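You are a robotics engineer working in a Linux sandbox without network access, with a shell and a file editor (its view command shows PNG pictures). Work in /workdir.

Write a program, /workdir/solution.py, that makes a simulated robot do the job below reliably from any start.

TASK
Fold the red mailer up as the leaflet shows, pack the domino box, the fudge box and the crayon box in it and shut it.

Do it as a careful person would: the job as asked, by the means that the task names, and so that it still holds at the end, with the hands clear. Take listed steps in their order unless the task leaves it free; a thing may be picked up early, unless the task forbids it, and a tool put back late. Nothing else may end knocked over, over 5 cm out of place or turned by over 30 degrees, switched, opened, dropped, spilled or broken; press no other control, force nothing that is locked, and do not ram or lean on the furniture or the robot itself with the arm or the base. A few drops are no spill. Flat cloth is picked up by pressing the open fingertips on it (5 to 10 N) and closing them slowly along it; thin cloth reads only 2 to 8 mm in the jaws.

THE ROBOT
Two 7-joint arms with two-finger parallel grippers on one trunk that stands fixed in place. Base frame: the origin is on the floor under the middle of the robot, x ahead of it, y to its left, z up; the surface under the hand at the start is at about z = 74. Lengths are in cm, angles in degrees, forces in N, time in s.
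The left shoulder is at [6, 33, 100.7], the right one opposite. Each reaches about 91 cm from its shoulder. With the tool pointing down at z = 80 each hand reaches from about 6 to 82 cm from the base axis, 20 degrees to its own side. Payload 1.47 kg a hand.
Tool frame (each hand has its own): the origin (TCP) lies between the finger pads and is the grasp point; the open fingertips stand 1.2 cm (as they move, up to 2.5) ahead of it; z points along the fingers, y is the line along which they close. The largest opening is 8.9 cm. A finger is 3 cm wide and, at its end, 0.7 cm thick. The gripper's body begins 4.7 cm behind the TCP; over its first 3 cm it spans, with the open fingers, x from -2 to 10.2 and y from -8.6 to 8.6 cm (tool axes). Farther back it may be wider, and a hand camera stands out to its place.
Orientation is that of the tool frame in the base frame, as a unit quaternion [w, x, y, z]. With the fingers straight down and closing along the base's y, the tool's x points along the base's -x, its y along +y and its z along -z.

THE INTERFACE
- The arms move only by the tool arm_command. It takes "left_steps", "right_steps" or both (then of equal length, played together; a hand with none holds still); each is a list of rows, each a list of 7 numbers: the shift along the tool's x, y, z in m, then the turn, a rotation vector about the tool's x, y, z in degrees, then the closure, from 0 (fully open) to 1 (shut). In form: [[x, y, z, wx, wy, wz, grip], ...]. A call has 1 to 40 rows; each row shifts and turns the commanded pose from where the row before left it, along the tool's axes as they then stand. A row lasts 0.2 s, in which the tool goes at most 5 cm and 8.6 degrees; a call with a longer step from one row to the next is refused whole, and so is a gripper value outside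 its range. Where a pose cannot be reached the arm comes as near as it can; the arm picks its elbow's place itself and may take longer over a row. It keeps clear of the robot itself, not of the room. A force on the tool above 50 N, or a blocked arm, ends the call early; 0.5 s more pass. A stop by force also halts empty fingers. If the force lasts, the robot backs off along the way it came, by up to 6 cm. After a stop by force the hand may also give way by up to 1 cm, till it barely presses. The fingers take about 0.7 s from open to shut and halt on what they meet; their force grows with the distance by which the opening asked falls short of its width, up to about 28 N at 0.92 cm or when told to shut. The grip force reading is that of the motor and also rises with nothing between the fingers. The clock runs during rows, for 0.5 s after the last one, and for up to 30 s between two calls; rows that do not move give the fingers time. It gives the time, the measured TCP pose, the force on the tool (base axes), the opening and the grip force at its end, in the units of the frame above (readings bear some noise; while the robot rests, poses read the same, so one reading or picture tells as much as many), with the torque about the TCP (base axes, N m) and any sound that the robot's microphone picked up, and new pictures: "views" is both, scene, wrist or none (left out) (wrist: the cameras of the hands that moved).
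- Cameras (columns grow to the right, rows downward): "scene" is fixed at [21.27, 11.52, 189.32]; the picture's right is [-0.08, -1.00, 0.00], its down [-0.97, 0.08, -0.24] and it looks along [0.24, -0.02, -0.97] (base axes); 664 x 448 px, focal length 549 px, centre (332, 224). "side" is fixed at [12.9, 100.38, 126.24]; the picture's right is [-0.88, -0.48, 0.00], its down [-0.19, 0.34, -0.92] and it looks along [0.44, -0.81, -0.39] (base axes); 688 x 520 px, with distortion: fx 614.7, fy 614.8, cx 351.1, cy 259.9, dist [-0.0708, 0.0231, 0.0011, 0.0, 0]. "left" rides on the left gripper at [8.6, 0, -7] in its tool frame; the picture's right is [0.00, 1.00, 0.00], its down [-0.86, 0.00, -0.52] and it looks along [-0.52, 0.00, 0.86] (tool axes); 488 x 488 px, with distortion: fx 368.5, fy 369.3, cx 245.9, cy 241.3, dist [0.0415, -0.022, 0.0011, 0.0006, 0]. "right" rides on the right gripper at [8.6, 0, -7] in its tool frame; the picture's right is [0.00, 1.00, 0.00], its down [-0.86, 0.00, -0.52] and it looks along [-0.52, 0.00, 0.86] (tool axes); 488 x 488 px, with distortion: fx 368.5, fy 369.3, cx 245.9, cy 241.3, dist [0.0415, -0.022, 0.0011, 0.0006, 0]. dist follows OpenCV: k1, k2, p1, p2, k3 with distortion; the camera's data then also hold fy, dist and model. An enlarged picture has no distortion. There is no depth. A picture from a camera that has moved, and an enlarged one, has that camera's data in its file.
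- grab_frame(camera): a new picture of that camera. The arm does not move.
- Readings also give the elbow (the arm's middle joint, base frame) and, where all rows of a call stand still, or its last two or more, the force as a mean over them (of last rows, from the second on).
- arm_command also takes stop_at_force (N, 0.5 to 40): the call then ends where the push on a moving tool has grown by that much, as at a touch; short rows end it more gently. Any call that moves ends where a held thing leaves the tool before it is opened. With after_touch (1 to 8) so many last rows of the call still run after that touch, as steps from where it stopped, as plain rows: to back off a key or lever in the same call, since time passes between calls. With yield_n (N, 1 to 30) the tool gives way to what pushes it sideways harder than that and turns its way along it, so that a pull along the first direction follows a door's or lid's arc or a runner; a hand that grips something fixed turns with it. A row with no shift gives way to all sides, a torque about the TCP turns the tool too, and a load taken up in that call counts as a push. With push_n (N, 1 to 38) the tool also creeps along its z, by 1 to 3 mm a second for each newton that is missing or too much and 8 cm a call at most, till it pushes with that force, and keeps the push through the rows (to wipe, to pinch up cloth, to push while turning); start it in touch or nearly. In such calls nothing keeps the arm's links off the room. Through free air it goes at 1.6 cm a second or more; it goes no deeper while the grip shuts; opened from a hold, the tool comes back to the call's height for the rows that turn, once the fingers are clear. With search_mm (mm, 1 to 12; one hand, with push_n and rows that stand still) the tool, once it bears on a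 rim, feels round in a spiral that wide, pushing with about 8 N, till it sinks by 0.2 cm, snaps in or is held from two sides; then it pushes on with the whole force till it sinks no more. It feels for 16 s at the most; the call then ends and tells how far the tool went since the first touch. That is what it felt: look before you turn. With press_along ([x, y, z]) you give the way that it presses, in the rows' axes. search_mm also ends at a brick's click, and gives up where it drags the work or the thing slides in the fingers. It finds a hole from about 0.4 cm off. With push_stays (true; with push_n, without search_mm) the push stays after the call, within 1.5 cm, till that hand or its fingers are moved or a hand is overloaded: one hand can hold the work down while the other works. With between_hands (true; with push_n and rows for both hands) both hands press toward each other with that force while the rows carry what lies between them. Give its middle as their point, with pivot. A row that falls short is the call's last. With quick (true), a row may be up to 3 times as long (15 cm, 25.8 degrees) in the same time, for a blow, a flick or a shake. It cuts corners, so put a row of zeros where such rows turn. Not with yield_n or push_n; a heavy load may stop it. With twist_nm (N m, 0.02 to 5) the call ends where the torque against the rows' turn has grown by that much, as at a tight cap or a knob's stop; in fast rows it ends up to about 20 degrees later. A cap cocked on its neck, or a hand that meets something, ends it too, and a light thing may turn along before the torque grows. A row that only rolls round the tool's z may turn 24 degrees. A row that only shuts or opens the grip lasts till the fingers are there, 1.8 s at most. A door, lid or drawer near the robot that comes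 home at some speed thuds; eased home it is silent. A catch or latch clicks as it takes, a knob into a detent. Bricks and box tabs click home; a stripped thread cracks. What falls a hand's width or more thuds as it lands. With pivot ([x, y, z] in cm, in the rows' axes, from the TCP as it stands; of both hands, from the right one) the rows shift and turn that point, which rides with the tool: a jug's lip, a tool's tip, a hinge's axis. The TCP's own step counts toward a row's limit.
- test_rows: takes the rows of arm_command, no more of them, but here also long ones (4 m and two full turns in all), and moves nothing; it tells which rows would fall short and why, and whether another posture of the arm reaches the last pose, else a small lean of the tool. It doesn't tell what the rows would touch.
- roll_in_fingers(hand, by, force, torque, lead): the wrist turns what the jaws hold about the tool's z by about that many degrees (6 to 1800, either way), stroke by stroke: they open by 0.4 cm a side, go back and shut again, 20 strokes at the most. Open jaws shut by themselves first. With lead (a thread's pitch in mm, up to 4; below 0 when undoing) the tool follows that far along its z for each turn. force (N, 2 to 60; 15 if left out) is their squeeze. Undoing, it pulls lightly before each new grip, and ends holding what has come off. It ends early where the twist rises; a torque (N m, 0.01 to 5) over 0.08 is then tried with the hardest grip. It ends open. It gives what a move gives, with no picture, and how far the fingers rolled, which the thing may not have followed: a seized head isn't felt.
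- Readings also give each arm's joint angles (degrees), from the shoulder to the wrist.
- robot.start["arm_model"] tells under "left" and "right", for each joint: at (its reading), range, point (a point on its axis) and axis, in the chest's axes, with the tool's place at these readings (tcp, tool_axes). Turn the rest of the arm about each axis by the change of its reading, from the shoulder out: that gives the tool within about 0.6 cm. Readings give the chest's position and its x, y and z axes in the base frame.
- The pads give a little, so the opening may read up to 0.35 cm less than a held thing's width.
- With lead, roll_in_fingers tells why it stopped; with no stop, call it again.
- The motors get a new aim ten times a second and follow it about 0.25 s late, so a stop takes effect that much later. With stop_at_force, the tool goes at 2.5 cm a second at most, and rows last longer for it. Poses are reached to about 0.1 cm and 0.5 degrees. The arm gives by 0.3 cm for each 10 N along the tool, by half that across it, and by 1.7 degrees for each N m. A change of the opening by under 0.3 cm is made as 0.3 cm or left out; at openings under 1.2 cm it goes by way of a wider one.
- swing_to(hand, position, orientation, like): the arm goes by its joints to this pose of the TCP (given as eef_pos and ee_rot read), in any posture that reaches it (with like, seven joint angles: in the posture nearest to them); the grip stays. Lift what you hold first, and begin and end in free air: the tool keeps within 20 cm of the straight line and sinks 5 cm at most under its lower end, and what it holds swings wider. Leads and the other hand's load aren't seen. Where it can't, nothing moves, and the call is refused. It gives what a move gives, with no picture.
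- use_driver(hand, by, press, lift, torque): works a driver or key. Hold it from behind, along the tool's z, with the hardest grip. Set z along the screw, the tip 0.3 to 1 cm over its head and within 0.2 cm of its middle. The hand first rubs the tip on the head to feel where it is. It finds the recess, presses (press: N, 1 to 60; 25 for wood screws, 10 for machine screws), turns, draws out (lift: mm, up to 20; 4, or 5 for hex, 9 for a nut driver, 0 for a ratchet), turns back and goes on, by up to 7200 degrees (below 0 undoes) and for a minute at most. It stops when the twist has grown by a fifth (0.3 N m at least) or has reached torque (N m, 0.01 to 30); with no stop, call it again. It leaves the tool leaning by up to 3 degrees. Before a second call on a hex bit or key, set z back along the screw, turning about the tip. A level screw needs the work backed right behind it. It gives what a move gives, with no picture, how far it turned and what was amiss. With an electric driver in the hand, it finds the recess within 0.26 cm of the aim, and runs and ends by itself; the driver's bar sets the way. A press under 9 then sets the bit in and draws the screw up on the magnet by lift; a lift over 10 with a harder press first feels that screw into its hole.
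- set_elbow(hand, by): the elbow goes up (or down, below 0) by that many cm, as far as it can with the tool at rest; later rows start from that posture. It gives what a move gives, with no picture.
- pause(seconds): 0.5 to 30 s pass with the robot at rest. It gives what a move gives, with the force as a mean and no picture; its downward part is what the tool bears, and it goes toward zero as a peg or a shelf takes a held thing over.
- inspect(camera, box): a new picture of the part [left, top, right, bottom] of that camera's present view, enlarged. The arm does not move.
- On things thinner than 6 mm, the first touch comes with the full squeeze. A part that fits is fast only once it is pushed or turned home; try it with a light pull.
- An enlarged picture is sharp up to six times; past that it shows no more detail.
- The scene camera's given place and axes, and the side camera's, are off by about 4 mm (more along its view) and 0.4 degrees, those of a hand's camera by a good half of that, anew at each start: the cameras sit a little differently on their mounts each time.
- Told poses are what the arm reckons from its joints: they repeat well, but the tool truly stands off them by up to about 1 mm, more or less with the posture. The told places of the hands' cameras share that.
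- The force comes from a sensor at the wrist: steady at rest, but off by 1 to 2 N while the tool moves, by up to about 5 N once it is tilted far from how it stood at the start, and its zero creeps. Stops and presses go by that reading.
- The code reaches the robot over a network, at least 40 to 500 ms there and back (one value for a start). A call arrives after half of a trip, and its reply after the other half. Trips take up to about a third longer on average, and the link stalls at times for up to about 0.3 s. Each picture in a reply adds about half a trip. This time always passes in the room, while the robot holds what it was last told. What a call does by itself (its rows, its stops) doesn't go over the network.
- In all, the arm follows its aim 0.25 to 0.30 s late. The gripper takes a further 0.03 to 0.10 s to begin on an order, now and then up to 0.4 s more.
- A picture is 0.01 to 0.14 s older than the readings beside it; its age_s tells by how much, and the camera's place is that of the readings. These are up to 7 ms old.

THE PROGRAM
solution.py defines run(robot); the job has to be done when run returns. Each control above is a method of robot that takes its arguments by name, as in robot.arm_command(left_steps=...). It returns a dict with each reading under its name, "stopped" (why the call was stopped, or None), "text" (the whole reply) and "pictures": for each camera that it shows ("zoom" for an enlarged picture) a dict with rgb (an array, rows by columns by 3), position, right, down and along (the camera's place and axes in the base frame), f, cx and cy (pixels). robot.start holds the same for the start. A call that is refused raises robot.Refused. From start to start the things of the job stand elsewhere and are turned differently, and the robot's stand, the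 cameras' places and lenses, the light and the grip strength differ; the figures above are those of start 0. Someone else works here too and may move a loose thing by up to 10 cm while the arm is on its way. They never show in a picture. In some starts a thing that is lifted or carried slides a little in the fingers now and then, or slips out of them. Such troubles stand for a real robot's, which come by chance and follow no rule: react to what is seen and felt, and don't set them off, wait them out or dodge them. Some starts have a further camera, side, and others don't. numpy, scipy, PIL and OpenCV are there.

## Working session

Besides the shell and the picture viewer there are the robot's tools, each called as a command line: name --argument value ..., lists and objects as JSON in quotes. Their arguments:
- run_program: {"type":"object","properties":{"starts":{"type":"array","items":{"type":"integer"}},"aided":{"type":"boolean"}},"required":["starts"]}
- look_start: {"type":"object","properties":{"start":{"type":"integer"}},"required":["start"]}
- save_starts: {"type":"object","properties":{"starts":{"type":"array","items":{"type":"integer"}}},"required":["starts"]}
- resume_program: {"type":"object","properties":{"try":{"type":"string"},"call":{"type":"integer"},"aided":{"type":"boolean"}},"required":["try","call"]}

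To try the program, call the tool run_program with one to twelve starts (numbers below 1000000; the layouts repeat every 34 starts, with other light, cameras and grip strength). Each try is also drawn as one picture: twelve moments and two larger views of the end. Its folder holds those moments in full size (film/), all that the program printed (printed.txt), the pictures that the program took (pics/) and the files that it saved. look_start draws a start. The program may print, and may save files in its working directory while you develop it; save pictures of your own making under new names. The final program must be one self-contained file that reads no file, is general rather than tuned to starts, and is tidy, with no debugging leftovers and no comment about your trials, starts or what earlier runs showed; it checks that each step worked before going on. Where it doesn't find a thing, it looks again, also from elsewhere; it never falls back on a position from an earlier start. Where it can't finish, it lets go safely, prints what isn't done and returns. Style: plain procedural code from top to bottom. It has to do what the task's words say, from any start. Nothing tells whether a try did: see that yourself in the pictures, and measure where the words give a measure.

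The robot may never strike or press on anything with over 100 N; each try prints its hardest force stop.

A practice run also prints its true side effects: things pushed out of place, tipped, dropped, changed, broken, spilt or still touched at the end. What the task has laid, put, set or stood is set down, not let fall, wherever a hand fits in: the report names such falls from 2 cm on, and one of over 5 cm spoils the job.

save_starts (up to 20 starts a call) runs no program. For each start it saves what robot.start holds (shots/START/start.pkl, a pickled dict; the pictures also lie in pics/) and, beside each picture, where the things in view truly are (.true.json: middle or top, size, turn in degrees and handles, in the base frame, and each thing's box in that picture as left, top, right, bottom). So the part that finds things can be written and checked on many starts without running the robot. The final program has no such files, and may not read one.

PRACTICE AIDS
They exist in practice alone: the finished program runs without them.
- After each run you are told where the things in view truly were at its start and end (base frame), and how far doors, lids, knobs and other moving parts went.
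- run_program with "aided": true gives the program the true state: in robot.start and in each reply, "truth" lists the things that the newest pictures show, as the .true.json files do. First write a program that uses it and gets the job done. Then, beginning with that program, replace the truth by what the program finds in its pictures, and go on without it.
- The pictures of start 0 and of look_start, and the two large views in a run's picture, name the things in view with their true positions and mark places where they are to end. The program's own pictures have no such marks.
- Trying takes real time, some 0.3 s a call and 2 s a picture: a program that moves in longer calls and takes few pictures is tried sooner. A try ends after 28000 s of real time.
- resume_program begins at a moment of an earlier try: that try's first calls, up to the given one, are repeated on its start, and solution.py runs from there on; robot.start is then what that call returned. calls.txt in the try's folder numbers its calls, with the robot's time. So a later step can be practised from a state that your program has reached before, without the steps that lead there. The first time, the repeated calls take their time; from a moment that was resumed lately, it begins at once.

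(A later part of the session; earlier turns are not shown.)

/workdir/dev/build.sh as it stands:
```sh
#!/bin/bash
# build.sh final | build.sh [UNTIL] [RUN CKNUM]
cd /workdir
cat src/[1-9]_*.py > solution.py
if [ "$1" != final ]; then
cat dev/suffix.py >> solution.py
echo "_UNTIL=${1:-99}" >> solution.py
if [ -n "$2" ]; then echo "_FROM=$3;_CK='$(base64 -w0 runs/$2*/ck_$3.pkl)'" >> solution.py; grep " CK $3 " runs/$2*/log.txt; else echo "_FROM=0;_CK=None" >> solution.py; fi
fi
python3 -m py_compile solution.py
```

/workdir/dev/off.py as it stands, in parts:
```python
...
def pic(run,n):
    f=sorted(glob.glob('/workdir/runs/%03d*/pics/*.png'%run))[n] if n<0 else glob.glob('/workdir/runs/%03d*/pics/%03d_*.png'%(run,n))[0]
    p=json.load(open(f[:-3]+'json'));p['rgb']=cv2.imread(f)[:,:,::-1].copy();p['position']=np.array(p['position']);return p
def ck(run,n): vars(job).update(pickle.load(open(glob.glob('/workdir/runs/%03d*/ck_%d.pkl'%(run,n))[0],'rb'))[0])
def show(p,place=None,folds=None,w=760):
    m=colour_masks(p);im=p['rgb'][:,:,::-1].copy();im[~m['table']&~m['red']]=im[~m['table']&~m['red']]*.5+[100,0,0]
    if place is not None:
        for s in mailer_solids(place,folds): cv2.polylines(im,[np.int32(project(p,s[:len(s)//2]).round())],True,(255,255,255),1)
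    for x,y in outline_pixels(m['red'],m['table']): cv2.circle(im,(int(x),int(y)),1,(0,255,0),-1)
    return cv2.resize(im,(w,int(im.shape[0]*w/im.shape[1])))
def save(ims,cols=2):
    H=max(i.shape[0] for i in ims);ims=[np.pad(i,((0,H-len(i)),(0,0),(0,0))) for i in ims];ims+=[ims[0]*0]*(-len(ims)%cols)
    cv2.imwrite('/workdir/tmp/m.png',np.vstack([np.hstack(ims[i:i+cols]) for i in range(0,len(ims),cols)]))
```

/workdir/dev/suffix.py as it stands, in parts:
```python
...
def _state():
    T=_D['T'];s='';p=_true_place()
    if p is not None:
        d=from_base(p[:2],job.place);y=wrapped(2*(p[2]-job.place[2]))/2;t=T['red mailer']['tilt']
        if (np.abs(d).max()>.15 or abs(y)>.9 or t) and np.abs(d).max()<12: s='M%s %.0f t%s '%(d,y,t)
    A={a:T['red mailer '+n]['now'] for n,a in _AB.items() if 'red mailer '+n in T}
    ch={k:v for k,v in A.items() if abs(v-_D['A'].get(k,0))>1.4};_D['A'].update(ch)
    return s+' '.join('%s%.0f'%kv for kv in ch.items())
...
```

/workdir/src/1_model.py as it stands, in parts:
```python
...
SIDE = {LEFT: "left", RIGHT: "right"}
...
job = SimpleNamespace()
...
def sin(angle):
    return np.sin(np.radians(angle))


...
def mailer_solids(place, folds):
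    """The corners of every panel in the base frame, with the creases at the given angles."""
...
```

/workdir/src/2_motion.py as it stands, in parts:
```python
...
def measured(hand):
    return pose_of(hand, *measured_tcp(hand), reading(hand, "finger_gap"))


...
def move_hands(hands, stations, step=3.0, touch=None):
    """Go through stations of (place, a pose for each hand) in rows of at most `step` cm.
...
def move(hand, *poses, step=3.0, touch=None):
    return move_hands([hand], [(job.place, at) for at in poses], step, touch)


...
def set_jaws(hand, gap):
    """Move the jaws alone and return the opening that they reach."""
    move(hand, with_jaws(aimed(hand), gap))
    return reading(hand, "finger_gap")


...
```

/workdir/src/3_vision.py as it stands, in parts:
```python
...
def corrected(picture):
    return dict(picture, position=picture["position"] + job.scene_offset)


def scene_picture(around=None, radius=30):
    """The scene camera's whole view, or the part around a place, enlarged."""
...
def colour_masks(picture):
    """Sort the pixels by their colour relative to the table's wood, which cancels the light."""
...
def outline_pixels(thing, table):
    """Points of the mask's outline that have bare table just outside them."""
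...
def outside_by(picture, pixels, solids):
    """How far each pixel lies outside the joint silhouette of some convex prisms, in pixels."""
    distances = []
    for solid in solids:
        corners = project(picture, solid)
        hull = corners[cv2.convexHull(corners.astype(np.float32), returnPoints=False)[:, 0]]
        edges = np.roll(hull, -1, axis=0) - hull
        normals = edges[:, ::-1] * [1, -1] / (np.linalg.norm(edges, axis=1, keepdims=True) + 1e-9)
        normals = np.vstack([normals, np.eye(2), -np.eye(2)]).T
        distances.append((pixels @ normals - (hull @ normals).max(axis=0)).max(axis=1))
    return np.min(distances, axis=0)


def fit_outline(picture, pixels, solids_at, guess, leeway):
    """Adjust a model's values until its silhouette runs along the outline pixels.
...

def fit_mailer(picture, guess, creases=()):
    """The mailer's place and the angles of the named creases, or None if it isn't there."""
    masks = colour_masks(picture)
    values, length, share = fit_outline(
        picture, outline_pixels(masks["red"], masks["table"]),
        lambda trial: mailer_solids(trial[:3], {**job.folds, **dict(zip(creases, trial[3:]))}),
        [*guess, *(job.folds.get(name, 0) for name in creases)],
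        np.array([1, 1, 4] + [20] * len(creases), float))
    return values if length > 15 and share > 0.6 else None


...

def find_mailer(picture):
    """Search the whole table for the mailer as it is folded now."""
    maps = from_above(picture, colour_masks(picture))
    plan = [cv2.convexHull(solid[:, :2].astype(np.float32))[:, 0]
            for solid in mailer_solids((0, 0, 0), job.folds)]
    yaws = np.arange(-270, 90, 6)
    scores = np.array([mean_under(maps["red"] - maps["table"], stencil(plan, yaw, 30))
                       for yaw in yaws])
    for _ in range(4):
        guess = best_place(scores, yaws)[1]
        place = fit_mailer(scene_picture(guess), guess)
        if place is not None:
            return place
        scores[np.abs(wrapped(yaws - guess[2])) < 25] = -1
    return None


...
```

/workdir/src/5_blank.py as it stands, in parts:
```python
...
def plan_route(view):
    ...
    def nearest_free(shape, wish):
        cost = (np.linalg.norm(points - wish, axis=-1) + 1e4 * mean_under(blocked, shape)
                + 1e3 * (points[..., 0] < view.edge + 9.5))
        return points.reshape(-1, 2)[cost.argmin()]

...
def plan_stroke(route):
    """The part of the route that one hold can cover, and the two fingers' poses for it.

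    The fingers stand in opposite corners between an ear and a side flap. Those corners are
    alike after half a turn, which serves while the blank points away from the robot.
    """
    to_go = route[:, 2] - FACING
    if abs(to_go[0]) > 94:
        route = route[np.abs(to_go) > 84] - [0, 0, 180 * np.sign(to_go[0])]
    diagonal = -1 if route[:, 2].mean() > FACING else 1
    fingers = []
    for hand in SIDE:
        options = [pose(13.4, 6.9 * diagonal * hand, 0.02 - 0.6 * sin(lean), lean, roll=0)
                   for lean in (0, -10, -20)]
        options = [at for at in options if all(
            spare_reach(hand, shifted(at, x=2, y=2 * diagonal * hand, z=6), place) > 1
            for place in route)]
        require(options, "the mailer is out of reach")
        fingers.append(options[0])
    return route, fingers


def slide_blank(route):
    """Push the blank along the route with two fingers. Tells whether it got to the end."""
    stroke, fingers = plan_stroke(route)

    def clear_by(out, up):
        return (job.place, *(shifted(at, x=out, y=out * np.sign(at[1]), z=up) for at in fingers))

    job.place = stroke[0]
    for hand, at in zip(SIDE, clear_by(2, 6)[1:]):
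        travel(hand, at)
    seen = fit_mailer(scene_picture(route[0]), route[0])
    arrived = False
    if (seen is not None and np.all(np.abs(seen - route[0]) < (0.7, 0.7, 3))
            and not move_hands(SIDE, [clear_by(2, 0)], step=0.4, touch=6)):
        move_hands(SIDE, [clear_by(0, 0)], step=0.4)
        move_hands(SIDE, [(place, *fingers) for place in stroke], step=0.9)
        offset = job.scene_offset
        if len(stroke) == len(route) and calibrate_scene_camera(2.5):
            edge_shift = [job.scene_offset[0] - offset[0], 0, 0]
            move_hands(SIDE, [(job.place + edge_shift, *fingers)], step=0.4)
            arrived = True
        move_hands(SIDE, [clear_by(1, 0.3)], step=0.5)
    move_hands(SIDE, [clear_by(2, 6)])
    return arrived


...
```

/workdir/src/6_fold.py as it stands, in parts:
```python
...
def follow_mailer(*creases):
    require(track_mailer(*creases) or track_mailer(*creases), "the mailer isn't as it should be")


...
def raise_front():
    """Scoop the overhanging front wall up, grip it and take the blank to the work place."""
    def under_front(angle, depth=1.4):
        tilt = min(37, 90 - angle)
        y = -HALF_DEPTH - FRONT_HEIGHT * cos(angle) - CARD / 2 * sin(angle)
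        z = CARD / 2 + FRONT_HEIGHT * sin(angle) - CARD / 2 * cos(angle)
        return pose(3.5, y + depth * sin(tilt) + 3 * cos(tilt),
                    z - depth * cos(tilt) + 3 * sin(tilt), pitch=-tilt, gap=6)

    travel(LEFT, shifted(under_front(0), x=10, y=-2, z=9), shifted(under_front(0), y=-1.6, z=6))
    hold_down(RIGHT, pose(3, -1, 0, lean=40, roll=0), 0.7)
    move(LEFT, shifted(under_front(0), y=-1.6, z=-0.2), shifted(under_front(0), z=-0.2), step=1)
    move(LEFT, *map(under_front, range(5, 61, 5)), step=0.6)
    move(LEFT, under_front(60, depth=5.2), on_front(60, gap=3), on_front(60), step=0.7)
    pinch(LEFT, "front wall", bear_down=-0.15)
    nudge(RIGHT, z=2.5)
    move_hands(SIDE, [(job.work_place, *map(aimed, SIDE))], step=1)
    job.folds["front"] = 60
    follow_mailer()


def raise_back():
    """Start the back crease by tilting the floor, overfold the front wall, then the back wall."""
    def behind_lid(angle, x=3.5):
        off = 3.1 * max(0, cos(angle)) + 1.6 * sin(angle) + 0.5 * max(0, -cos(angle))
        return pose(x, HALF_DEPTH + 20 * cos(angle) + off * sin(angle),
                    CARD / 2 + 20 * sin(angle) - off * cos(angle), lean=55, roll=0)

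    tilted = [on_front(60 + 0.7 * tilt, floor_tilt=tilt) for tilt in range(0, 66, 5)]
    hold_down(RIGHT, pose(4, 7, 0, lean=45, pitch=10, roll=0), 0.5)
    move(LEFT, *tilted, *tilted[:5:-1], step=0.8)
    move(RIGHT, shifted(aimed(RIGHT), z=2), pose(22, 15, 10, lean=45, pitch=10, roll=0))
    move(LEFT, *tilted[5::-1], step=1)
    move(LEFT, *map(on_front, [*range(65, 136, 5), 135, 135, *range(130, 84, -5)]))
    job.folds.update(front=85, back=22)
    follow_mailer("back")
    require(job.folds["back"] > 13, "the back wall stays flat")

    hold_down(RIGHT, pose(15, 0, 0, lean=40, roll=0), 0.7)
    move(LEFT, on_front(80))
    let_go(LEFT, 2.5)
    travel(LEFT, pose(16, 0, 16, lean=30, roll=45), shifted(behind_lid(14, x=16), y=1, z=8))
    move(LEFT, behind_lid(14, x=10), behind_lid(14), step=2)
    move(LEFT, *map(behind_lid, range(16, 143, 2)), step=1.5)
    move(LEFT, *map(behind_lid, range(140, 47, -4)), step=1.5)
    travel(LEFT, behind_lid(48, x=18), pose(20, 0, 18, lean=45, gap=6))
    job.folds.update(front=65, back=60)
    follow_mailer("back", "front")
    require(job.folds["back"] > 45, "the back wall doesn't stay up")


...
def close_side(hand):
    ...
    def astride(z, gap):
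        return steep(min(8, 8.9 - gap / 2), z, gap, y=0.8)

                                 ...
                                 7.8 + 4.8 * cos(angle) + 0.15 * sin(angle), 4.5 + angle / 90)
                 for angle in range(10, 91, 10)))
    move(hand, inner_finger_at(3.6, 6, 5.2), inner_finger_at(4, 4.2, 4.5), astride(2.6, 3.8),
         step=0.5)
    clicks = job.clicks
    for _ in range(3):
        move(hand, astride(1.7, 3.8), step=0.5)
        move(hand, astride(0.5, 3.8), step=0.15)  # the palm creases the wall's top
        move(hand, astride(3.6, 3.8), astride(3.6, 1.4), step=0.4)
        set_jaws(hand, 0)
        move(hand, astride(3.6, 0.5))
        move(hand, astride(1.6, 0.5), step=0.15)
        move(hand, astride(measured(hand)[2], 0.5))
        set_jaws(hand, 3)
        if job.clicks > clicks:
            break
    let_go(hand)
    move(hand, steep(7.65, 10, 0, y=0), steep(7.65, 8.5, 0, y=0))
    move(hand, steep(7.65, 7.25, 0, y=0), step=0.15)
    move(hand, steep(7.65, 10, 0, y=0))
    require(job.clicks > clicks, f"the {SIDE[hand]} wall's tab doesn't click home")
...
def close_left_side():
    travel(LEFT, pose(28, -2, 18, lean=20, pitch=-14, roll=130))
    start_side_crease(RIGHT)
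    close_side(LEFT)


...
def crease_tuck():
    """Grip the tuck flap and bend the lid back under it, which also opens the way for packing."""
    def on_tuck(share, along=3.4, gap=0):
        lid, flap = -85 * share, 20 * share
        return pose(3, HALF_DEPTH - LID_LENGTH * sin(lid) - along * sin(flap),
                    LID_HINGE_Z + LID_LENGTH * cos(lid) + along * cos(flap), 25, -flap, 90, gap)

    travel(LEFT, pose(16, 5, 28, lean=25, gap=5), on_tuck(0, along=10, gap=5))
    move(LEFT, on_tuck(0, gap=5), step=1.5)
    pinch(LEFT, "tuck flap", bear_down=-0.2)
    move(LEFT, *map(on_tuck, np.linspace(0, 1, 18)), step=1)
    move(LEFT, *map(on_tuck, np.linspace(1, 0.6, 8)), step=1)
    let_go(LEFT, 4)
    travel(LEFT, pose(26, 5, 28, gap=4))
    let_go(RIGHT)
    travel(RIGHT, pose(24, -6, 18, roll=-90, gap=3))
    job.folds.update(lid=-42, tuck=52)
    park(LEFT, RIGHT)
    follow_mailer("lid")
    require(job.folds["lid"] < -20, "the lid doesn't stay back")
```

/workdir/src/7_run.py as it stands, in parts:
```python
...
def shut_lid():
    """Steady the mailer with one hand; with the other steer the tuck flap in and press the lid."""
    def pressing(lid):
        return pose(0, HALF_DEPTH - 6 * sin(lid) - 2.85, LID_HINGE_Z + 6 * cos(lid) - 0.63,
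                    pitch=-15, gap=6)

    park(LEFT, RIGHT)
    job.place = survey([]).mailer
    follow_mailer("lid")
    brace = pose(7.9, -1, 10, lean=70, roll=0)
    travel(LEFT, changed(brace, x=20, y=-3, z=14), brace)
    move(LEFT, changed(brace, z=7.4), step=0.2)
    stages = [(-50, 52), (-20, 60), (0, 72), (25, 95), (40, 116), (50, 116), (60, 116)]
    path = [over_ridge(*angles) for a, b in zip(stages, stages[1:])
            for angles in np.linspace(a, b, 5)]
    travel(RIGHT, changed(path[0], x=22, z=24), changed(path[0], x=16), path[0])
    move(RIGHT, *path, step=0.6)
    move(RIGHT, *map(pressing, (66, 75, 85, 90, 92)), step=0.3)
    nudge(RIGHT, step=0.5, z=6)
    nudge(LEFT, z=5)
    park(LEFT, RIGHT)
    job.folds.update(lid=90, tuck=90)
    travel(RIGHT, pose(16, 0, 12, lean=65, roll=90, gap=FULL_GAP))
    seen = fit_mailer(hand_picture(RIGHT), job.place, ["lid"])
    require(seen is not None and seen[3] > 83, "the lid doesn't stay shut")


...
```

View /workdir/tmp/m.png

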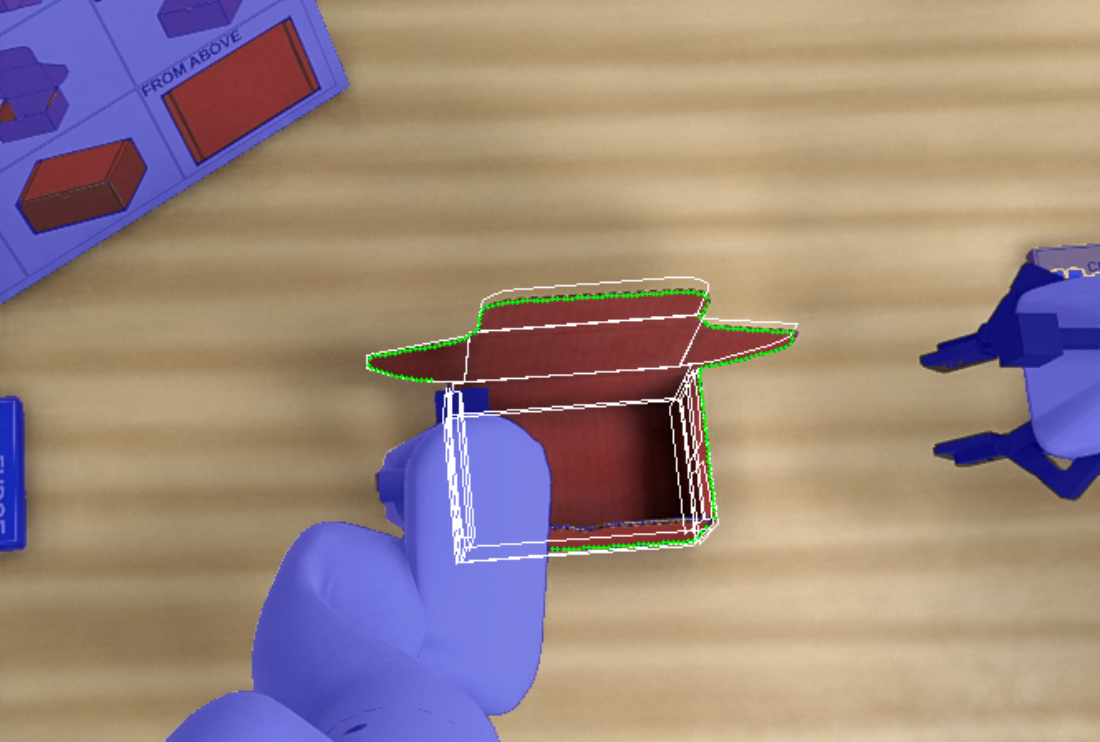

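```bash
cd /workdir && cat > dev/rep.py <<'E'
def rep(f,*pairs):
    import glob
    f=glob.glob('/workdir/src/%d_*'%f)[0] if isinstance(f,int) else f
    s=open(f).read()
    for a,b in zip(pairs[::2],pairs[1::2]):
        if isinstance(a,tuple):
            i=s.index(a[0]);j=s.index(a[1],i);s=s[:i]+b+s[j:]
        else:
            assert a in s,a
            s=s.replace(a,b)
    open(f,'w').write(s)
E
python3 - <<'E'
exec(open('dev/rep.py').read())
rep(3,('def fit_mailer','def find_mailer'),'''def fit_mailer(picture, guess, *creases):
    """The mailer's place and its folds, with the springy ones measured; None if it isn't there."""
    creases = [name for name in ("back", "lid", "tuck", *creases) if name in job.folds]

    def folds_of(values):
        return {**job.folds, **dict(zip(creases, values[3:]))}

    def red_faces(values):
        return [min(np.split(solid, 2), key=lambda face: np.linalg.norm(face - picture["position"]))
                for solid in mailer_solids(values[:3], folds_of(values))]

    masks = colour_masks(picture)
    fitted, length, share = fit_outline(
        picture, outline_pixels(masks["red"], masks["table"]), red_faces,
        [*guess, *(job.folds[name] for name in creases)], np.array([1, 1, 4] + [20] * len(creases)))
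    if length < 15 or share < 0.6:
        return None
    return SimpleNamespace(place=fitted[:3], folds=folds_of(fitted))


def track_mailer(*creases):
    """Bring job.place and job.folds up to date; tell whether the mailer looks as it should."""
    seen = fit_mailer(scene_picture(job.place, 25), job.place, *creases)
    if seen:
        job.place, job.folds = seen.place, seen.folds
    return bool(seen)


def calibrate_scene_camera():
    """With the mailer held at job.place, take out the scene camera's mounting error."""
    seen = fit_mailer(scene_picture(job.place), job.place)
    if not seen or np.linalg.norm(seen.place[:2] - job.place[:2]) > 3:
        return False
    job.scene_offset = job.scene_offset + np.append(job.place[:2] - seen.place[:2], 0)
    return True


''','''        place = fit_mailer(scene_picture(guess), guess)
        if place is not None:
            return place
''','''        seen = fit_mailer(scene_picture(guess), guess)
        if seen:
            return seen.place
''','some convex prisms','some convex solids')
rep(5,'view.edge + 9.5','view.edge + 8','0.02 - 0.6 * sin(lean)','-0.15 - 0.6 * sin(lean)',
'''    if (seen is not None and np.all(np.abs(seen - route[0]) < (0.7, 0.7, 3))
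            and not move_hands(SIDE, [clear_by(2, 0)], step=0.4, touch=6)):
''','''    if (seen and np.all(np.abs(seen.place - route[0]) < (0.7, 0.7, 3))
            and not move_hands(SIDE, [clear_by(2, 0)], step=0.3, touch=12)
            and all(measured(hand)[2] < 0.22 for hand in SIDE)):
''','calibrate_scene_camera(2.5)','calibrate_scene_camera()','[clear_by(1, 0.3)]','[clear_by(1, 0.1)]')
rep(6,'follow_mailer("back")','follow_mailer()','follow_mailer("back", "front")','follow_mailer("front")','follow_mailer("lid")','follow_mailer()',
('        move(hand, astride(3.6, 3.8)','        move(hand, astride(measured'),'''        move(hand, astride(2.7, 3.8), astride(2.7, 2.6), step=0.4)
        for _ in range(5):
            if set_jaws(hand, 0) < 1.15:
                break
            set_jaws(hand, 2.6)
        move(hand, astride(2.7, 1.3))
        move(hand, astride(3.7, 1.3))
        move(hand, astride(3.7, 0.5))
        move(hand, astride(1.7, 0.5), step=0.15, touch=25)
''','lean=20, pitch=-14, roll=130','lean=10, pitch=-14, roll=110')
rep(7,'    follow_mailer("lid")\n','    follow_mailer()\n','job.place, ["lid"])','job.place)','seen is not None and seen[3] > 83','seen and seen.folds["lid"] > 83')
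E
cat > dev/sum.py <<'E'
import sys,glob,re
# sum.py RUN... : key lines ; sum.py RUN a-b : all lines of calls a..b
args=sys.argv[1:];rng=[tuple(map(int,a.split('-'))) for a in args if '-' in a]
for r in [a for a in args if '-' not in a]:
    d=glob.glob('/workdir/runs/%03d*'%int(r))[0];print('##',d[14:],open(d+'/printed.txt').read()[:90].replace('\n',' '))
    errs=[]
    for l in open(d+'/log.txt'):
        l=re.sub(r' +',' ',l.strip()).replace('[ ','[').replace(' ]',']').replace(' t0','');n=int(l.split()[0]);l=re.sub(r'\S+:\d+>','',l)
        if rng:
            if any(a<=n<=b for a,b in rng) and 'park:' not in l: print(l[:170])
            continue
        F=[sum(int(x)**2 for x in f.split())**.5 for f in re.findall(r'F\[([^\]]*)\]',l)]
        J=[max(abs(int(x)) for i,x in enumerate(f.split()) if i!=3) for f in re.findall(r'J\[([^\]]*)\]',l)]
        m=re.search(r'fit.*sh([\d.]+) err\[(.*), (.*)\] (.*)',l)
        if m: errs.append('%.1f,%.1f,%.0f%s'%(*map(float,m.groups()[1:]),'(%s)'%m[1] if float(m[1])<.8 else ''))
        if ' CK ' in l: print(' ',l,' '.join(errs[-1:] if 'CK 1 ' in l else errs).replace('0.','.').replace('-0 ','0 '));errs=[]
        elif re.search('FAIL|REFUSED|MISSING|reach|thud|limit|blocked',l) or max(F+[0])>30 or max(J+[0])>172: print(l[:190])
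E
dev/build.sh
```

```text
(no output)
```

run_program --starts '[0,10]' --aided true

```text
start 0: the program ran to its end; ended at 384 s after 153 calls; force stops 0; side effects: none; picture: runs/043_start0/film.png
truly, at the start (base frame, cm): red mailer middle [47.1, 9.5, 74.1], turned 149.0 degrees; domino box middle [39.5, -31.2, 74.8], turned 0.0 degrees; red mailer inside top [46.9, 9.2, 74.3], turned 149.0 degrees; fudge box middle [61.9, 34.7, 74.8], turned 137.0 degrees; crayon box middle [60.4, -17.2, 74.8], turned -141.0 degrees; red mailer right front ear middle [42.9, 22.3, 74.1], turned to -0.0 degrees (shut 90.0, open 0.0); red mailer left lid wing middle [46.5, -10.4, 74.1], turned to 0.0 degrees (shut 90.0, open 0.0); red mailer right outer wall middle [36.9, 15.8, 74.1], turned to -0.0 degrees (shut 90.0, open 0.0); red mailer right wall top middle [33.5, 17.9, 74.1], turned to 0.0 degrees (shut 90.0, open 0.0); red mailer front wall middle [51.7, 17.0, 74.1], turned to 0.0 degrees (shut 90.0, open 0.0); red mailer right inner wall middle [30.1, 19.9, 74.1], turned to 0.0 degrees (shut 90.0, open 0.0); red mailer left back ear middle [51.3, -3.2, 74.1], turned to 0.0 degrees (shut 90.0, open 0.0); red mailer right back ear middle [33.8, 7.5, 74.1], turned to 0.0 degrees (shut 90.0, open 0.0); red mailer back wall middle [42.5, 2.0, 74.1], turned to -0.0 degrees (shut 90.0, open 0.0); red mailer tuck flap middle [33.7, -12.4, 74.1], turned to -0.0 degrees (shut 90.0, open 0.0); red mailer lid middle [38.0, -5.4, 74.1], turned to -0.0 degrees (shut 90.0, open 0.0)
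truly, at the end (base frame, cm): red mailer middle [47.2, 3.6, 74.1], turned -87.0 degrees; domino box middle [49.8, -40.0, 74.8], turned 0.0 degrees; red mailer inside top [47.6, 3.6, 74.3], turned -87.0 degrees; fudge box middle [50.2, 40.0, 74.8], turned 180.0 degrees; crayon box middle [62.0, -40.1, 74.8], turned -90.0 degrees; red mailer right front ear middle [43.2, -4.8, 78.3], turned to 85.4 degrees (shut 90.0, open 0.0); red mailer right back ear middle [52.1, -4.3, 78.3], turned to 85.8 degrees (shut 90.0, open 0.0); red mailer lid middle [57.4, 4.1, 85.4], turned to 0.5 degrees (shut 90.0, open 0.0); red mailer front wall middle [40.7, 3.3, 77.5], turned to 67.3 degrees (shut 90.0, open 0.0); red mailer right lid wing middle [57.8, -5.8, 85.3], turned to 0.1 degrees (shut 90.0, open 0.0); red mailer back wall middle [53.9, 3.9, 77.5], turned to 65.7 degrees (shut 90.0, open 0.0); red mailer tuck flap middle [60.6, 4.3, 93.0], turned to 1.3 degrees (shut 90.0, open 0.0); red mailer left front ear middle [42.5, 11.4, 78.3], turned to 89.7 degrees (shut 90.0, open 0.0); red mailer right outer wall middle [47.8, -8.4, 74.2], turned to 0.1 degrees (shut 90.0, open 0.0); red mailer left back ear middle [51.4, 12.1, 78.3], turned to 83.7 degrees (shut 90.0, open 0.0); red mailer left lid wing middle [56.9, 14.0, 85.3], turned to 0.6 degrees (shut 90.0, open 0.0)
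truly, parts that move: red mailer right front ear turns from 90 (shut) to 0 (open) degrees: -0 at the start, -0.3 to 172 on the way, 85.4 at the end; red mailer left lid wing turns from 90 (shut) to 0 (open) degrees: 0 at the start, 0 to 0.7 on the way, 0.6 at the end; red mailer right outer wall turns from 90 (shut) to 0 (open) degrees: -0 at the start, -1 to 2.5 on the way, 0.1 at the end; red mailer right wall top turns from 90 (shut) to 0 (open) degrees: 0 at the start, -0.1 to 2.1 on the way, 0.2 at the end; red mailer front wall turns from 90 (shut) to 0 (open) degrees: 0 at the start, 0 to 90.6 on the way, 67.3 at the end; red mailer right inner wall turns from 90 (shut) to 0 (open) degrees: 0 at the start, 0 to 0.3 on the way, 0.1 at the end; red mailer left back ear turns from 90 (shut) to 0 (open) degrees: 0 at the start, -1.2 to 162.9 on the way, 83.7 at the end; red mailer right back ear turns from 90 (shut) to 0 (open) degrees: 0 at the start, -1.4 to 166.2 on the way, 85.8 at the end
Stopped: a pose is out of the arm's reach.
Not done: closing the left wall, closing the right wall, folding the lid's wings, folding the tuck flap, packing the boxes, shutting the lid
The left hand stays where it is: a pose is out of the arm's reach
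The right hand stays where it is: a pose is out of the arm's reach

start 10: the program ran to its end; ended at 238 s after 104 calls; force stops 1, the hardest at 51 N; side effects: none; picture: runs/043_start10/film.png
truly, at the start (base frame, cm): red mailer middle [55.3, 8.5, 74.1], turned -87.0 degrees; domino box middle [73.2, -34.3, 74.8], turned 5.0 degrees; red mailer inside top [55.7, 8.6, 74.3], turned -87.0 degrees; fudge box middle [70.4, 32.0, 74.8], turned -129.0 degrees; crayon box middle [84.9, -9.7, 74.8], turned -89.0 degrees; red mailer left front ear middle [46.1, 18.4, 74.1], turned to -0.0 degrees (shut 90.0, open 0.0); red mailer left outer wall middle [54.7, 20.5, 74.1], turned to -0.0 degrees (shut 90.0, open 0.0); red mailer left wall top middle [54.5, 24.5, 74.1], turned to 0.0 degrees (shut 90.0, open 0.0); red mailer left inner wall middle [54.3, 28.4, 74.1], turned to 0.0 degrees (shut 90.0, open 0.0); red mailer right front ear middle [47.2, -2.2, 74.1], turned to -0.0 degrees (shut 90.0, open 0.0); red mailer right inner wall middle [56.3, -11.3, 74.1], turned to 0.0 degrees (shut 90.0, open 0.0); red mailer front wall middle [46.5, 8.1, 74.1], turned to -0.0 degrees (shut 90.0, open 0.0); red mailer right wall top middle [56.1, -7.4, 74.1], turned to 0.0 degrees (shut 90.0, open 0.0); red mailer right outer wall middle [55.9, -3.5, 74.1], turned to -0.0 degrees (shut 90.0, open 0.0); red mailer left back ear middle [63.4, 19.2, 74.1], turned to 0.0 degrees (shut 90.0, open 0.0); red mailer back wall middle [64.1, 9.0, 74.1], turned to -0.0 degrees (shut 90.0, open 0.0)
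truly, at the end (base frame, cm): red mailer middle [48.8, 0.8, 74.1], turned -94.0 degrees; domino box middle [73.2, -34.3, 74.8], turned 5.0 degrees; red mailer inside top [49.2, 0.8, 74.3], turned -94.0 degrees; fudge box middle [50.0, 40.0, 74.8], turned 90.0 degrees; crayon box middle [84.9, -9.7, 74.8], turned -89.0 degrees
truly, parts that move: red mailer left front ear turns from 90 (shut) to 0 (open) degrees: -0 at the start, -0.3 to -0 on the way, -0.3 at the end; red mailer left outer wall turns from 90 (shut) to 0 (open) degrees: -0 at the start, -0 to 0.3 on the way, 0.1 at the end; red mailer left wall top turns from 90 (shut) to 0 (open) degrees: 0 at the start, 0 to 0.1 on the way, 0.1 at the end; red mailer left inner wall turns from 90 (shut) to 0 (open) degrees: 0 at the start, 0 to 0.1 on the way, 0.1 at the end; red mailer right front ear turns from 90 (shut) to 0 (open) degrees: -0 at the start, -0.3 to 167.2 on the way, 86.2 at the end; red mailer right inner wall turns from 90 (shut) to 0 (open) degrees: 0 at the start, -0.2 to 0 on the way, -0.1 at the end; red mailer front wall turns from 90 (shut) to 0 (open) degrees: -0 at the start, -0 to 88.6 on the way, 67 at the end; red mailer right wall top turns from 90 (shut) to 0 (open) degrees: 0 at the start, 0 to 1.5 on the way, 0.2 at the end
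Stopped: stopped in row 3 (right hand): the force on the tool passed its limit at 51 N (the readings are from after the stop); the commanded pose is now the measured one.
Not done: folding the ears in, closing the left wall, closing the right wall, folding the lid's wings, folding the tuck flap, packing the boxes, shutting the lid
```

```bash
cd /workdir; python3 dev/sum.py 43 44
```

```text
## 043_start0 Stopped: a pose is out of the arm's reach. Not done: closing the left wall, closing the ri
  77 CK 1 t 177.9 1.1,-1.0,-0
  89 CK 2 t 208.2 .2,-.3,-0
  110 CK 3 t 279.4 .2,-.3,0 .1,-.2,-0
  147 CK 4 t 373.5 .1,-.2,0 .0,-.2,0 .1,-.1,0 .0,-.2,0 .1,-.2,0 .1,-.1,0
149 FAIL a pose is out of the arm's reach
149 start_side_c:959 |r[2.5 0.6 12.1] g0.3 F[1 1 1] M[-2.6 0.2] -0 t43 right hand out of reach, approached as far as the arm can: row 11 (row 11: the arm would meet the other arm; short by 0
151 FAIL a pose is out of the arm's reach
151 let_go:331 |l[28.2 -2.1 18.5] g1.5 F[0 0 0] M[-2.6 0.2] -0 t43 left hand out of reach, approached as far as the arm can: row 1 (row 1: the arm would meet the other arm; short by 1.7 cm a
153 FAIL a pose is out of the arm's reach
153 let_go:331 |r[2.6 0.6 12.1] g1.8 F[1 1 0] M[-3.2 0.5] 5 right hand out of reach, approached as far as the arm can: row 1 (row 1: the arm would meet the other arm; short by 2.3 cm and 0.0Traceback (most recent call last):
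  File "/workdir/dev/sum.py", line 5, in <module>
    d=glob.glob('/workdir/runs/%03d*'%int(r))[0];print('##',d[14:],open(d+'/printed.txt').read()[:90].replace('\n',' '))
      ~~~~~~~~~~~~~~~~~~~~~~~~~~~~~~~~~~~~~~~^^^
IndexError: list index out of range
```

```bash
cd /workdir && python3 - <<'E'
exec(open('dev/rep.py').read())
rep('dev/sum.py',"for r in [a for a in args if '-' not in a]:","for d in [d for a in args if '-' not in a for d in sorted(glob.glob('/workdir/runs/%03d_start%s'%(int(a.split('.')[0]),(a+'.*').split('.')[1])))]:","d=glob.glob('/workdir/runs/%03d*'%int(r))[0];","")
E
nproc; python3 dev/sum.py 43.10; python3 dev/sum.py 43.10 22-42 84-104; python3 dev/sum.py 43.0 70-89 126-148
```

```text
2
## 043_start10 Stopped: stopped in row 3 (right hand): the force on the tool passed its limit at 51 N (th
  30 CK 1 t 65.0 .6,-.5,0
  41 CK 2 t 90.0 .1,.2,0
  62 CK 3 t 156.9 .1,.2,0 .1,.2,1(.77)
83 stand_walls:936 |r[7.9 1.3 2.5] g0.3 F[4 7 31] M[-0.1 -0.4] -0 rbe91
85 stand_walls:942 |r[7.8 1.5 2.5] g0.3 F[4 9 32] M[-0.1 -0.3] -0 rfe88
87 stand_walls:942 |r[7.8 1.5 2.5] g0.3 F[5 11 38] M[-0.1 -0.2] -0
89 stand_walls:942 |r[7.8 1.4 2.4] g0.3 F[5 11 41] M[-0.1 -0.2] -0
91 stand_walls:942 |r[7.8 1.4 2.4] g0.3 F[6 12 43] M[-0.2 -0.2] -0 F86 B70
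93 stand_walls:942 |r[7.8 1.4 2.3] g0.3 F[6 12 47] M[-0.1 -0.3] -0
95 FAIL stopped in row 3 (right hand): the force on the tool passed its limit at 51 N (the readings are from after the stop); the commanded pose is now the measured one
95 stand_walls:942 |r[7.9 1.3 2.3] g0.3 F[1 0 1] M[-0.1 -0.3] -0 stopped in row 3 (right hand): the force on the tool passed its limit at 51 N (the readings are from after the stop); the com
## 043_start10 Stopped: stopped in row 3 (right hand): the force on the tool passed its limit at 51 N (th
22 slide_blank:782 |r[15.4 -8.9 5.9] g0.0 F[0 0 0] M[-0.6 0.6] -0
23 fit [54.7 7.9 -86.8] len134 sh0.98 err[0.58, -0.65] 0.5
24 slide_blank:786 |l[15.4 9. 0.] g0.0 F[0 -1 3] |r[15.4 -8.9 -0.] g0.0 F[0 -1 3] M[-0.6 0.6] -0
25 slide_blank:788 |l[13.5 7. 0.] g0.0 F[3 2 4] |r[13.4 -6.9 -0.] g0.0 F[1 -2 3] M[-0.1 0.3] 1
26 slide_blank:789 |l[13.5 6.9 -0.] g0.0 F[4 0 6] |r[13.3 -7. -0.] g0.0 F[-2 -2 4] M[-0.1 -0.2] 0
27 fit [48.5 -0.5 -89.5] len102 sh1.00 err[0.59, -0.53] 0.1
28 slide_blank:793 |l[13.3 6.8 0.] g0.0 F[1 -4 7] |r[13.4 -7. -0.] g0.0 F[1 -2 4] M[0.1 -0.2] 0
29 slide_blank:795 |l[14.4 7.8 0.] g0.0 F[-1 -2 4] |r[14.3 -7.9 -0.] g0.0 F[-1 1 1]
30 slide_blank:796 |l[15.4 8.9 5.9] g0.0 F[0 0 0] |r[15.3 -8.9 5.8] g0.0 F[0 0 0]
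30 CK 1 t 65.0
30 ===== raise_front
31 raise_front:853 |l[3.4 -10.8 6.7] g6.0 F[0 -1 0]
32 hold_down:827 |r[3. -0.9 3.7] g0.0 F[0 0 0]
33 hold_down:828 |r[2.9 -0.9 0.5] g0.0 F[3 -4 13]
34 raise_front:855 |l[3.5 -9.2 0.5] g6.0 F[0 0 0]
35 raise_front:856 |l[3.5 -5.6 6.7] g6.1 F[1 -3 -1] F59
36 raise_front:857 |l[3.4 -6. 2.] g0.3 F[-2 1 2] M[0. 0.2] -1
37 pinch:833 |l[3.4 -6. 2.] g0.3 F[-2 1 3] M[0. 0.2] -1
38 pinch:834 |l[3.4 -6.1 2.] g0.3 F[-3 2 -1] M[0. 0.2] -1
39 raise_front:859 |r[3. -1. 2.5] g0.0 F[0 0 0] M[-0.2 0.2] -0
40 raise_front:860 |l[3.5 -6.1 2.1] g0.3 F[0 0 1] |r[3. -1. 2.5] g0.0 F[0 0 0] M[-0.2 0.2] 0
41 fit [47.9 0.1 -89.7] len119 sh1.00 err[0.13, 0.2] 0.3
41 CK 2 t 90.0
41 ===== raise_back
42 hold_down:827 |r[4. 7. 3.9] g0.0 F[-1 0 0] M[-0.1 -0.2] -0
84 fit [48.5 0.2 -89.2 30.7] len74 sh0.75 err[0.07, 0.27] 0.1
85 stand_walls:942 |r[7.8 1.5 2.5] g0.3 F[4 9 32] M[-0.1 -0.3] -0 rfe88
86 fit [48.4 0.2 -89.2 31.5] len76 sh0.76 err[0.06, 0.25] 0.1
87 stand_walls:942 |r[7.8 1.5 2.5] g0.3 F[5 11 38] M[-0.1 -0.2] -0
88 fit [48.4 0.3 -89.2 32.1] len76 sh0.76 err[0.05, 0.24] 0.1
89 stand_walls:942 |r[7.8 1.4 2.4] g0.3 F[5 11 41] M[-0.1 -0.2] -0
90 fit [48.4 0.2 -89.2 33.1] len75 sh0.75 err[0.05, 0.23] 0.5
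91 stand_walls:942 |r[7.8 1.4 2.4] g0.3 F[6 12 43] M[-0.2 -0.2] -0 F86 B70
92 fit [48.4 0.3 -89.2 65.4] len80 sh0.81 err[0.14, 0.21] 0.4
93 stand_walls:942 |r[7.8 1.4 2.3] g0.3 F[6 12 47] M[-0.1 -0.3] -0
94 fit [48.4 0.3 -89.2 66.1] len79 sh0.81 err[0.14, 0.3] 0.4
95 FAIL stopped in row 3 (right hand): the force on the tool passed its limit at 51 N (the readings are from after the stop); the commanded pose is now the measured one
95 stand_walls:942 |r[7.9 1.3 2.3] g0.3 F[1 0 1] M[-0.1 -0.3] -0 stopped in row 3 (right hand): the force on the tool passed its limit at 51 N (the readings are from afte
96 let_go:330 |l[2.2 -5.6 4.9] g1.8 F[1 0 0] M[-0.4 0.1] -3 F78 rfe86 rbe88
97 let_go:331 |l[8.6 -6. 11.2] g1.8 F[0 1 0] M[-0.6 0.4] -5 F67 rbe86
98 let_go:331 SW |l[8.5 -5.7 11.1] g1.8 F[0 1 0] M[-0.6 0.4] -5
101 let_go:330 |r[7.8 1.4 2.2] g1.8 F[0 0 0] M[-0.5 0.4] -5 B65
102 let_go:331 |r[8. -1. 10.9] g1.8 F[0 1 0] M[-0.5 0.4] -5
## 043_start0 Stopped: a pose is out of the arm's reach. Not done: closing the left wall, closing the ri
70 slide_blank:786 |l[15.4 -8.9 0.] g0.0 F[-2 -1 4] |r[15.4 9. -0.] g0.0 F[2 1 6] M[-1. -1.1] 1
71 slide_blank:788 |l[13.5 -7. 0.] g0.0 F[1 -2 5] |r[13.5 7. -0.] g0.0 F[3 2 8] M[-0.1 -0.2] 0
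73 slide_blank:789 |l[13.5 -6.8 0.] g0.0 F[3 0 4] J[23 -8 22 166 8 21 37] |r[13.4 6.9 -0.] g0.0 F[-2 3 6] M[-0.1 0.2] -1
74 fit [33.1 -1. -91.3] len82 sh1.00 err[1.08, -1.02] -0.3
75 slide_blank:793 |l[13.5 -7. 0.] g0.0 F[1 -4 8] J[22 -6 22 165 7 21 37] |r[13.5 6.6 -0.] g0.0 F[0 -5 9] M[-0. -0.5] -1
76 slide_blank:795 |l[14.4 -7.7 0.] g0.0 F[-1 1 3] J[23 -9 21 168 9 21 35] |r[14.5 7.8 -0.] g0.0 F[-1 -2 5] M[-0. -0.5] -1
77 slide_blank:796 |l[15.4 -8.8 5.9] g0.0 F[0 0 0] J[26 -28 18 168 14 38 32] |r[15.6 8.8 5.8] g0.0 F[0 0 1] M[-0. -0.5] -1
77 CK 1 t 177.9
77 ===== raise_front
78 raise_front:853 |l[3.5 -10.7 6.7] g6.0 F[0 0 0] M[-0. -0.5] -1
79 hold_down:827 |r[3.1 -1.2 3.6] g0.0 F[0 0 0] M[-0. -0.5] -1
80 hold_down:827 SW |r[3. -1. 3.7] g0.0 F[0 0 0] M[-0. -0.5] -1
81 hold_down:828 |r[3. -1. 0.5] g0.0 F[3 -6 20] M[-0. -0.4] -1
82 raise_front:855 |l[3.6 -9.2 0.5] g6.1 F[1 -2 0] M[-0.1 -0.4] -1
83 raise_front:856 |l[3.6 -5.5 6.7] g6.1 F[2 -2 -2] M[-0.1 -0.2] -1 F61
84 raise_front:857 |l[3.5 -6. 2.] g0.4 F[0 0 2] M[-0.1 0.] -2 F59
85 pinch:833 |l[3.5 -6. 2.] g0.4 F[-1 0 2] M[-0.1 0.] -2
86 pinch:834 |l[3.5 -6. 2.] g0.4 F[-4 -1 -2] M[-0.1 0.] -2
87 raise_front:859 |r[3.1 -1.1 2.5] g0.0 F[0 0 0] M[-0.4 0.2] -0 t1
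88 raise_front:860 |l[3.5 -6.1 2.1] g0.3 F[1 0 2] |r[3. -1. 2.4] g0.0 F[0 0 0] M[-0.3 0.1] -0 t1
89 fit [46.8 0.1 -90.7] len108 sh1.00 err[0.22, -0.29] -0.3
89 CK 2 t 208.2
89 ===== raise_back
126 stand_walls:932 |r[8.1 2.1 3.3] g4.1 F[1 1 0] M[-0. 0.3] 0
127 stand_walls:933 |r[8.1 2.1 3.3] g1.3 F[1 0 0] M[-0. 0.3] 0
128 pinch:833 |r[8.1 2.1 3.3] g0.3 F[0 1 0] M[-0. 0.3] 0 rfe88
129 pinch:834 |r[8.1 2.1 3.3] g0.3 F[-1 1 0] M[-0. 0.3] 0 rbe88
130 stand_walls:935 |r[7.9 1.3 2.6] g0.3 F[1 6 22] M[-0. 0.3] 0 B70 rfe92 rbe91
131 stand_walls:936 |r[7.9 0.9 1.9] g0.3 F[1 7 29] M[-0. 0.2] 0 F90 B78
132 fit [46.6 0.5 -91.8 79.1] len88 sh1.00 err[0.05, -0.14] -0.4
133 stand_walls:942 |r[7.8 0.7 1.6] g0.3 F[2 8 27] B82
134 fit [46.5 0.5 -91.7 82.6] len86 sh1.00 err[0.02, -0.18] -0.3
135 stand_walls:942 |r[7.9 0.6 1.4] g0.3 F[2 9 27] M[-0. 0.2] 0 B85
136 fit [46.5 0.4 -91.7 86.2] len84 sh0.99 err[0.07, -0.2] -0.4
137 stand_walls:944 |r[7.9 0.6 1.3] g0.3 F[1 -1 6] M[-0.1 0.2] 0 rfe90
138 let_go:330 |l[2.2 -5. 5.1] g3.0 F[0 0 0]
139 let_go:331 |l[8.6 -5.4 11.1] g3.0 F[0 0 0] M[-0.1 0.2] 1
140 fit [46.5 0.4 -91.9 87.] len77 sh1.00 err[0.06, -0.15] 0.1
141 fold_ears:900 |l[12.9 -7.8 4.] g0.0 F[0 0 0] M[-0.1 0.2] -0
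142 fold_ears:901 |l[5.5 -3.6 4.1] g0.0 F[1 2 1] M[0.1 -0.] 2 B86 rfe92 lfe172
143 fold_ears:902 |l[12.1 -2.1 4.1] g0.0 F[0 0 0] M[-0.1 0.1] 1 lfe90
144 fold_ears:908 |l[17. 8.7 4.] g0.0 F[0 0 0] M[-0.1 0.2] -0
145 fold_ears:909 |l[4.8 3.7 3.] g0.0 F[0 -2 0] M[0. 0.5] -1 rfe90 lbe163
146 fold_ears:910 |l[13.1 2. 4.] g0.0 F[0 0 0] M[-0.1 0.2] -0 lbe84
147 fold_ears:911 |l[20.1 -0.1 10.] g0.0 F[0 0 0] M[-0.1 0.2] -0
147 CK 4 t 373.5
147 ===== close_left_side
148 close_left_s:1016 |l[28.1 -2.1 18.] g0.0 F[0 0 0] M[-0.1 0.2] -0
```

```bash
cd /workdir && python3 dev/sum.py 43.10 58-82 | grep -v fold_ears; ls runs/043_start10/pics | grep png | tr '\n' ' '; sed -i "s#runs/%03d\*#runs/%s#g" dev/off.py; python3 - <<'E'
exec(open('dev/off.py').read())
R='043_start10';ck(R,3);print(job.folds,job.scene['position'])
save([show(corrected(pic(R,n)),job.place,job.folds) for n in (-9,-7,-6,-1)])
E
```

```text
## 043_start10 Stopped: stopped in row 3 (right hand): the force on the tool passed its limit at 51 N (th
59 raise_back:887 |l[3.5 -9.8 13.6] g0.0 F[1 2 0] M[-0.2 -0.2] -1 L10 T2 rO-0
60 raise_back:888 |l[3.6 20.9 12.8] g0.0 F[0 1 0] M[-0.2 -0.2] -1 B65 L1
61 raise_back:889 |l[20. -0.1 18.] g6.0 F[1 1 0] M[-0.2 -0.2] -1
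62 fit [48.2 0.2 -89.2 58.6 65.3] len68 sh0.77 err[0.12, 0.24] 0.8
62 CK 3 t 156.9
62 ===== stand_walls
63 stand_walls:918 |l[2.2 -6.5 5.] g6.0 F[1 1 0] M[-0.1 -0.2] -0
64 stand_walls:919 |l[2.2 -5.4 5.1] g1.5 F[0 0 0] M[-0.1 -0.2] -0 F84
65 pinch:833 |l[2.2 -5.4 5.1] g0.3 F[0 -1 0] M[-0.1 -0.2] -0 F88
66 pinch:834 |l[2.2 -5.4 5.1] g0.3 F[3 -3 7] M[-0.1 -0.2] -0
67 stand_walls:921 |r[15.1 0. 7.9] g0.0 F[0 1 -1] M[-0.1 0.2] -0 B63
68 fit [48.7 0.2 -89.1 63.5] len89 sh0.99 err[0.12, 0.26] 0.2
76 fit [48.6 0.2 -89. 56.] len118 sh1.00 err[0.06, 0.3] 0.3
77 stand_walls:930 |r[8.1 -1.3 9.3] g4.1 F[0 0 0] M[-0.1 -0.3] -0
78 stand_walls:932 |r[8.1 2.2 3.4] g4.1 F[0 1 0] M[-0.1 -0.3] -0
79 stand_walls:933 |r[8.1 2.2 3.3] g1.2 F[0 0 0] M[-0.1 -0.3] -0
80 pinch:833 |r[8. 2.1 3.3] g0.3 F[-1 0 0] M[-0.1 -0.3] -0 rbe89
81 pinch:834 |r[8. 2.1 3.3] g0.3 F[-1 0 0] M[-0.1 -0.3] -0
82 stand_walls:935 |r[7.9 1.4 2.5] g0.3 F[0 6 14] M[-0.1 -0.4] -1 B67
000_left.png 000_right.png 000_scene.png 000_side.png 003_scene.png 004_zoom.png 007_left.png 023_scene.png 024_zoom.png 028_zoom.png 034_zoom.png 052_zoom.png 063_zoom.png 080_zoom.png 087_zoom.png 097_zoom.png 107_zoom.png 109_zoom.png 111_zoom.png 113_zoom.png 115_zoom.png 117_zoom.png {'front': np.float64(65.32808191286814), 'back': np.float64(58.60806257165599)} [ 74.05 -21.01 185.69]
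```

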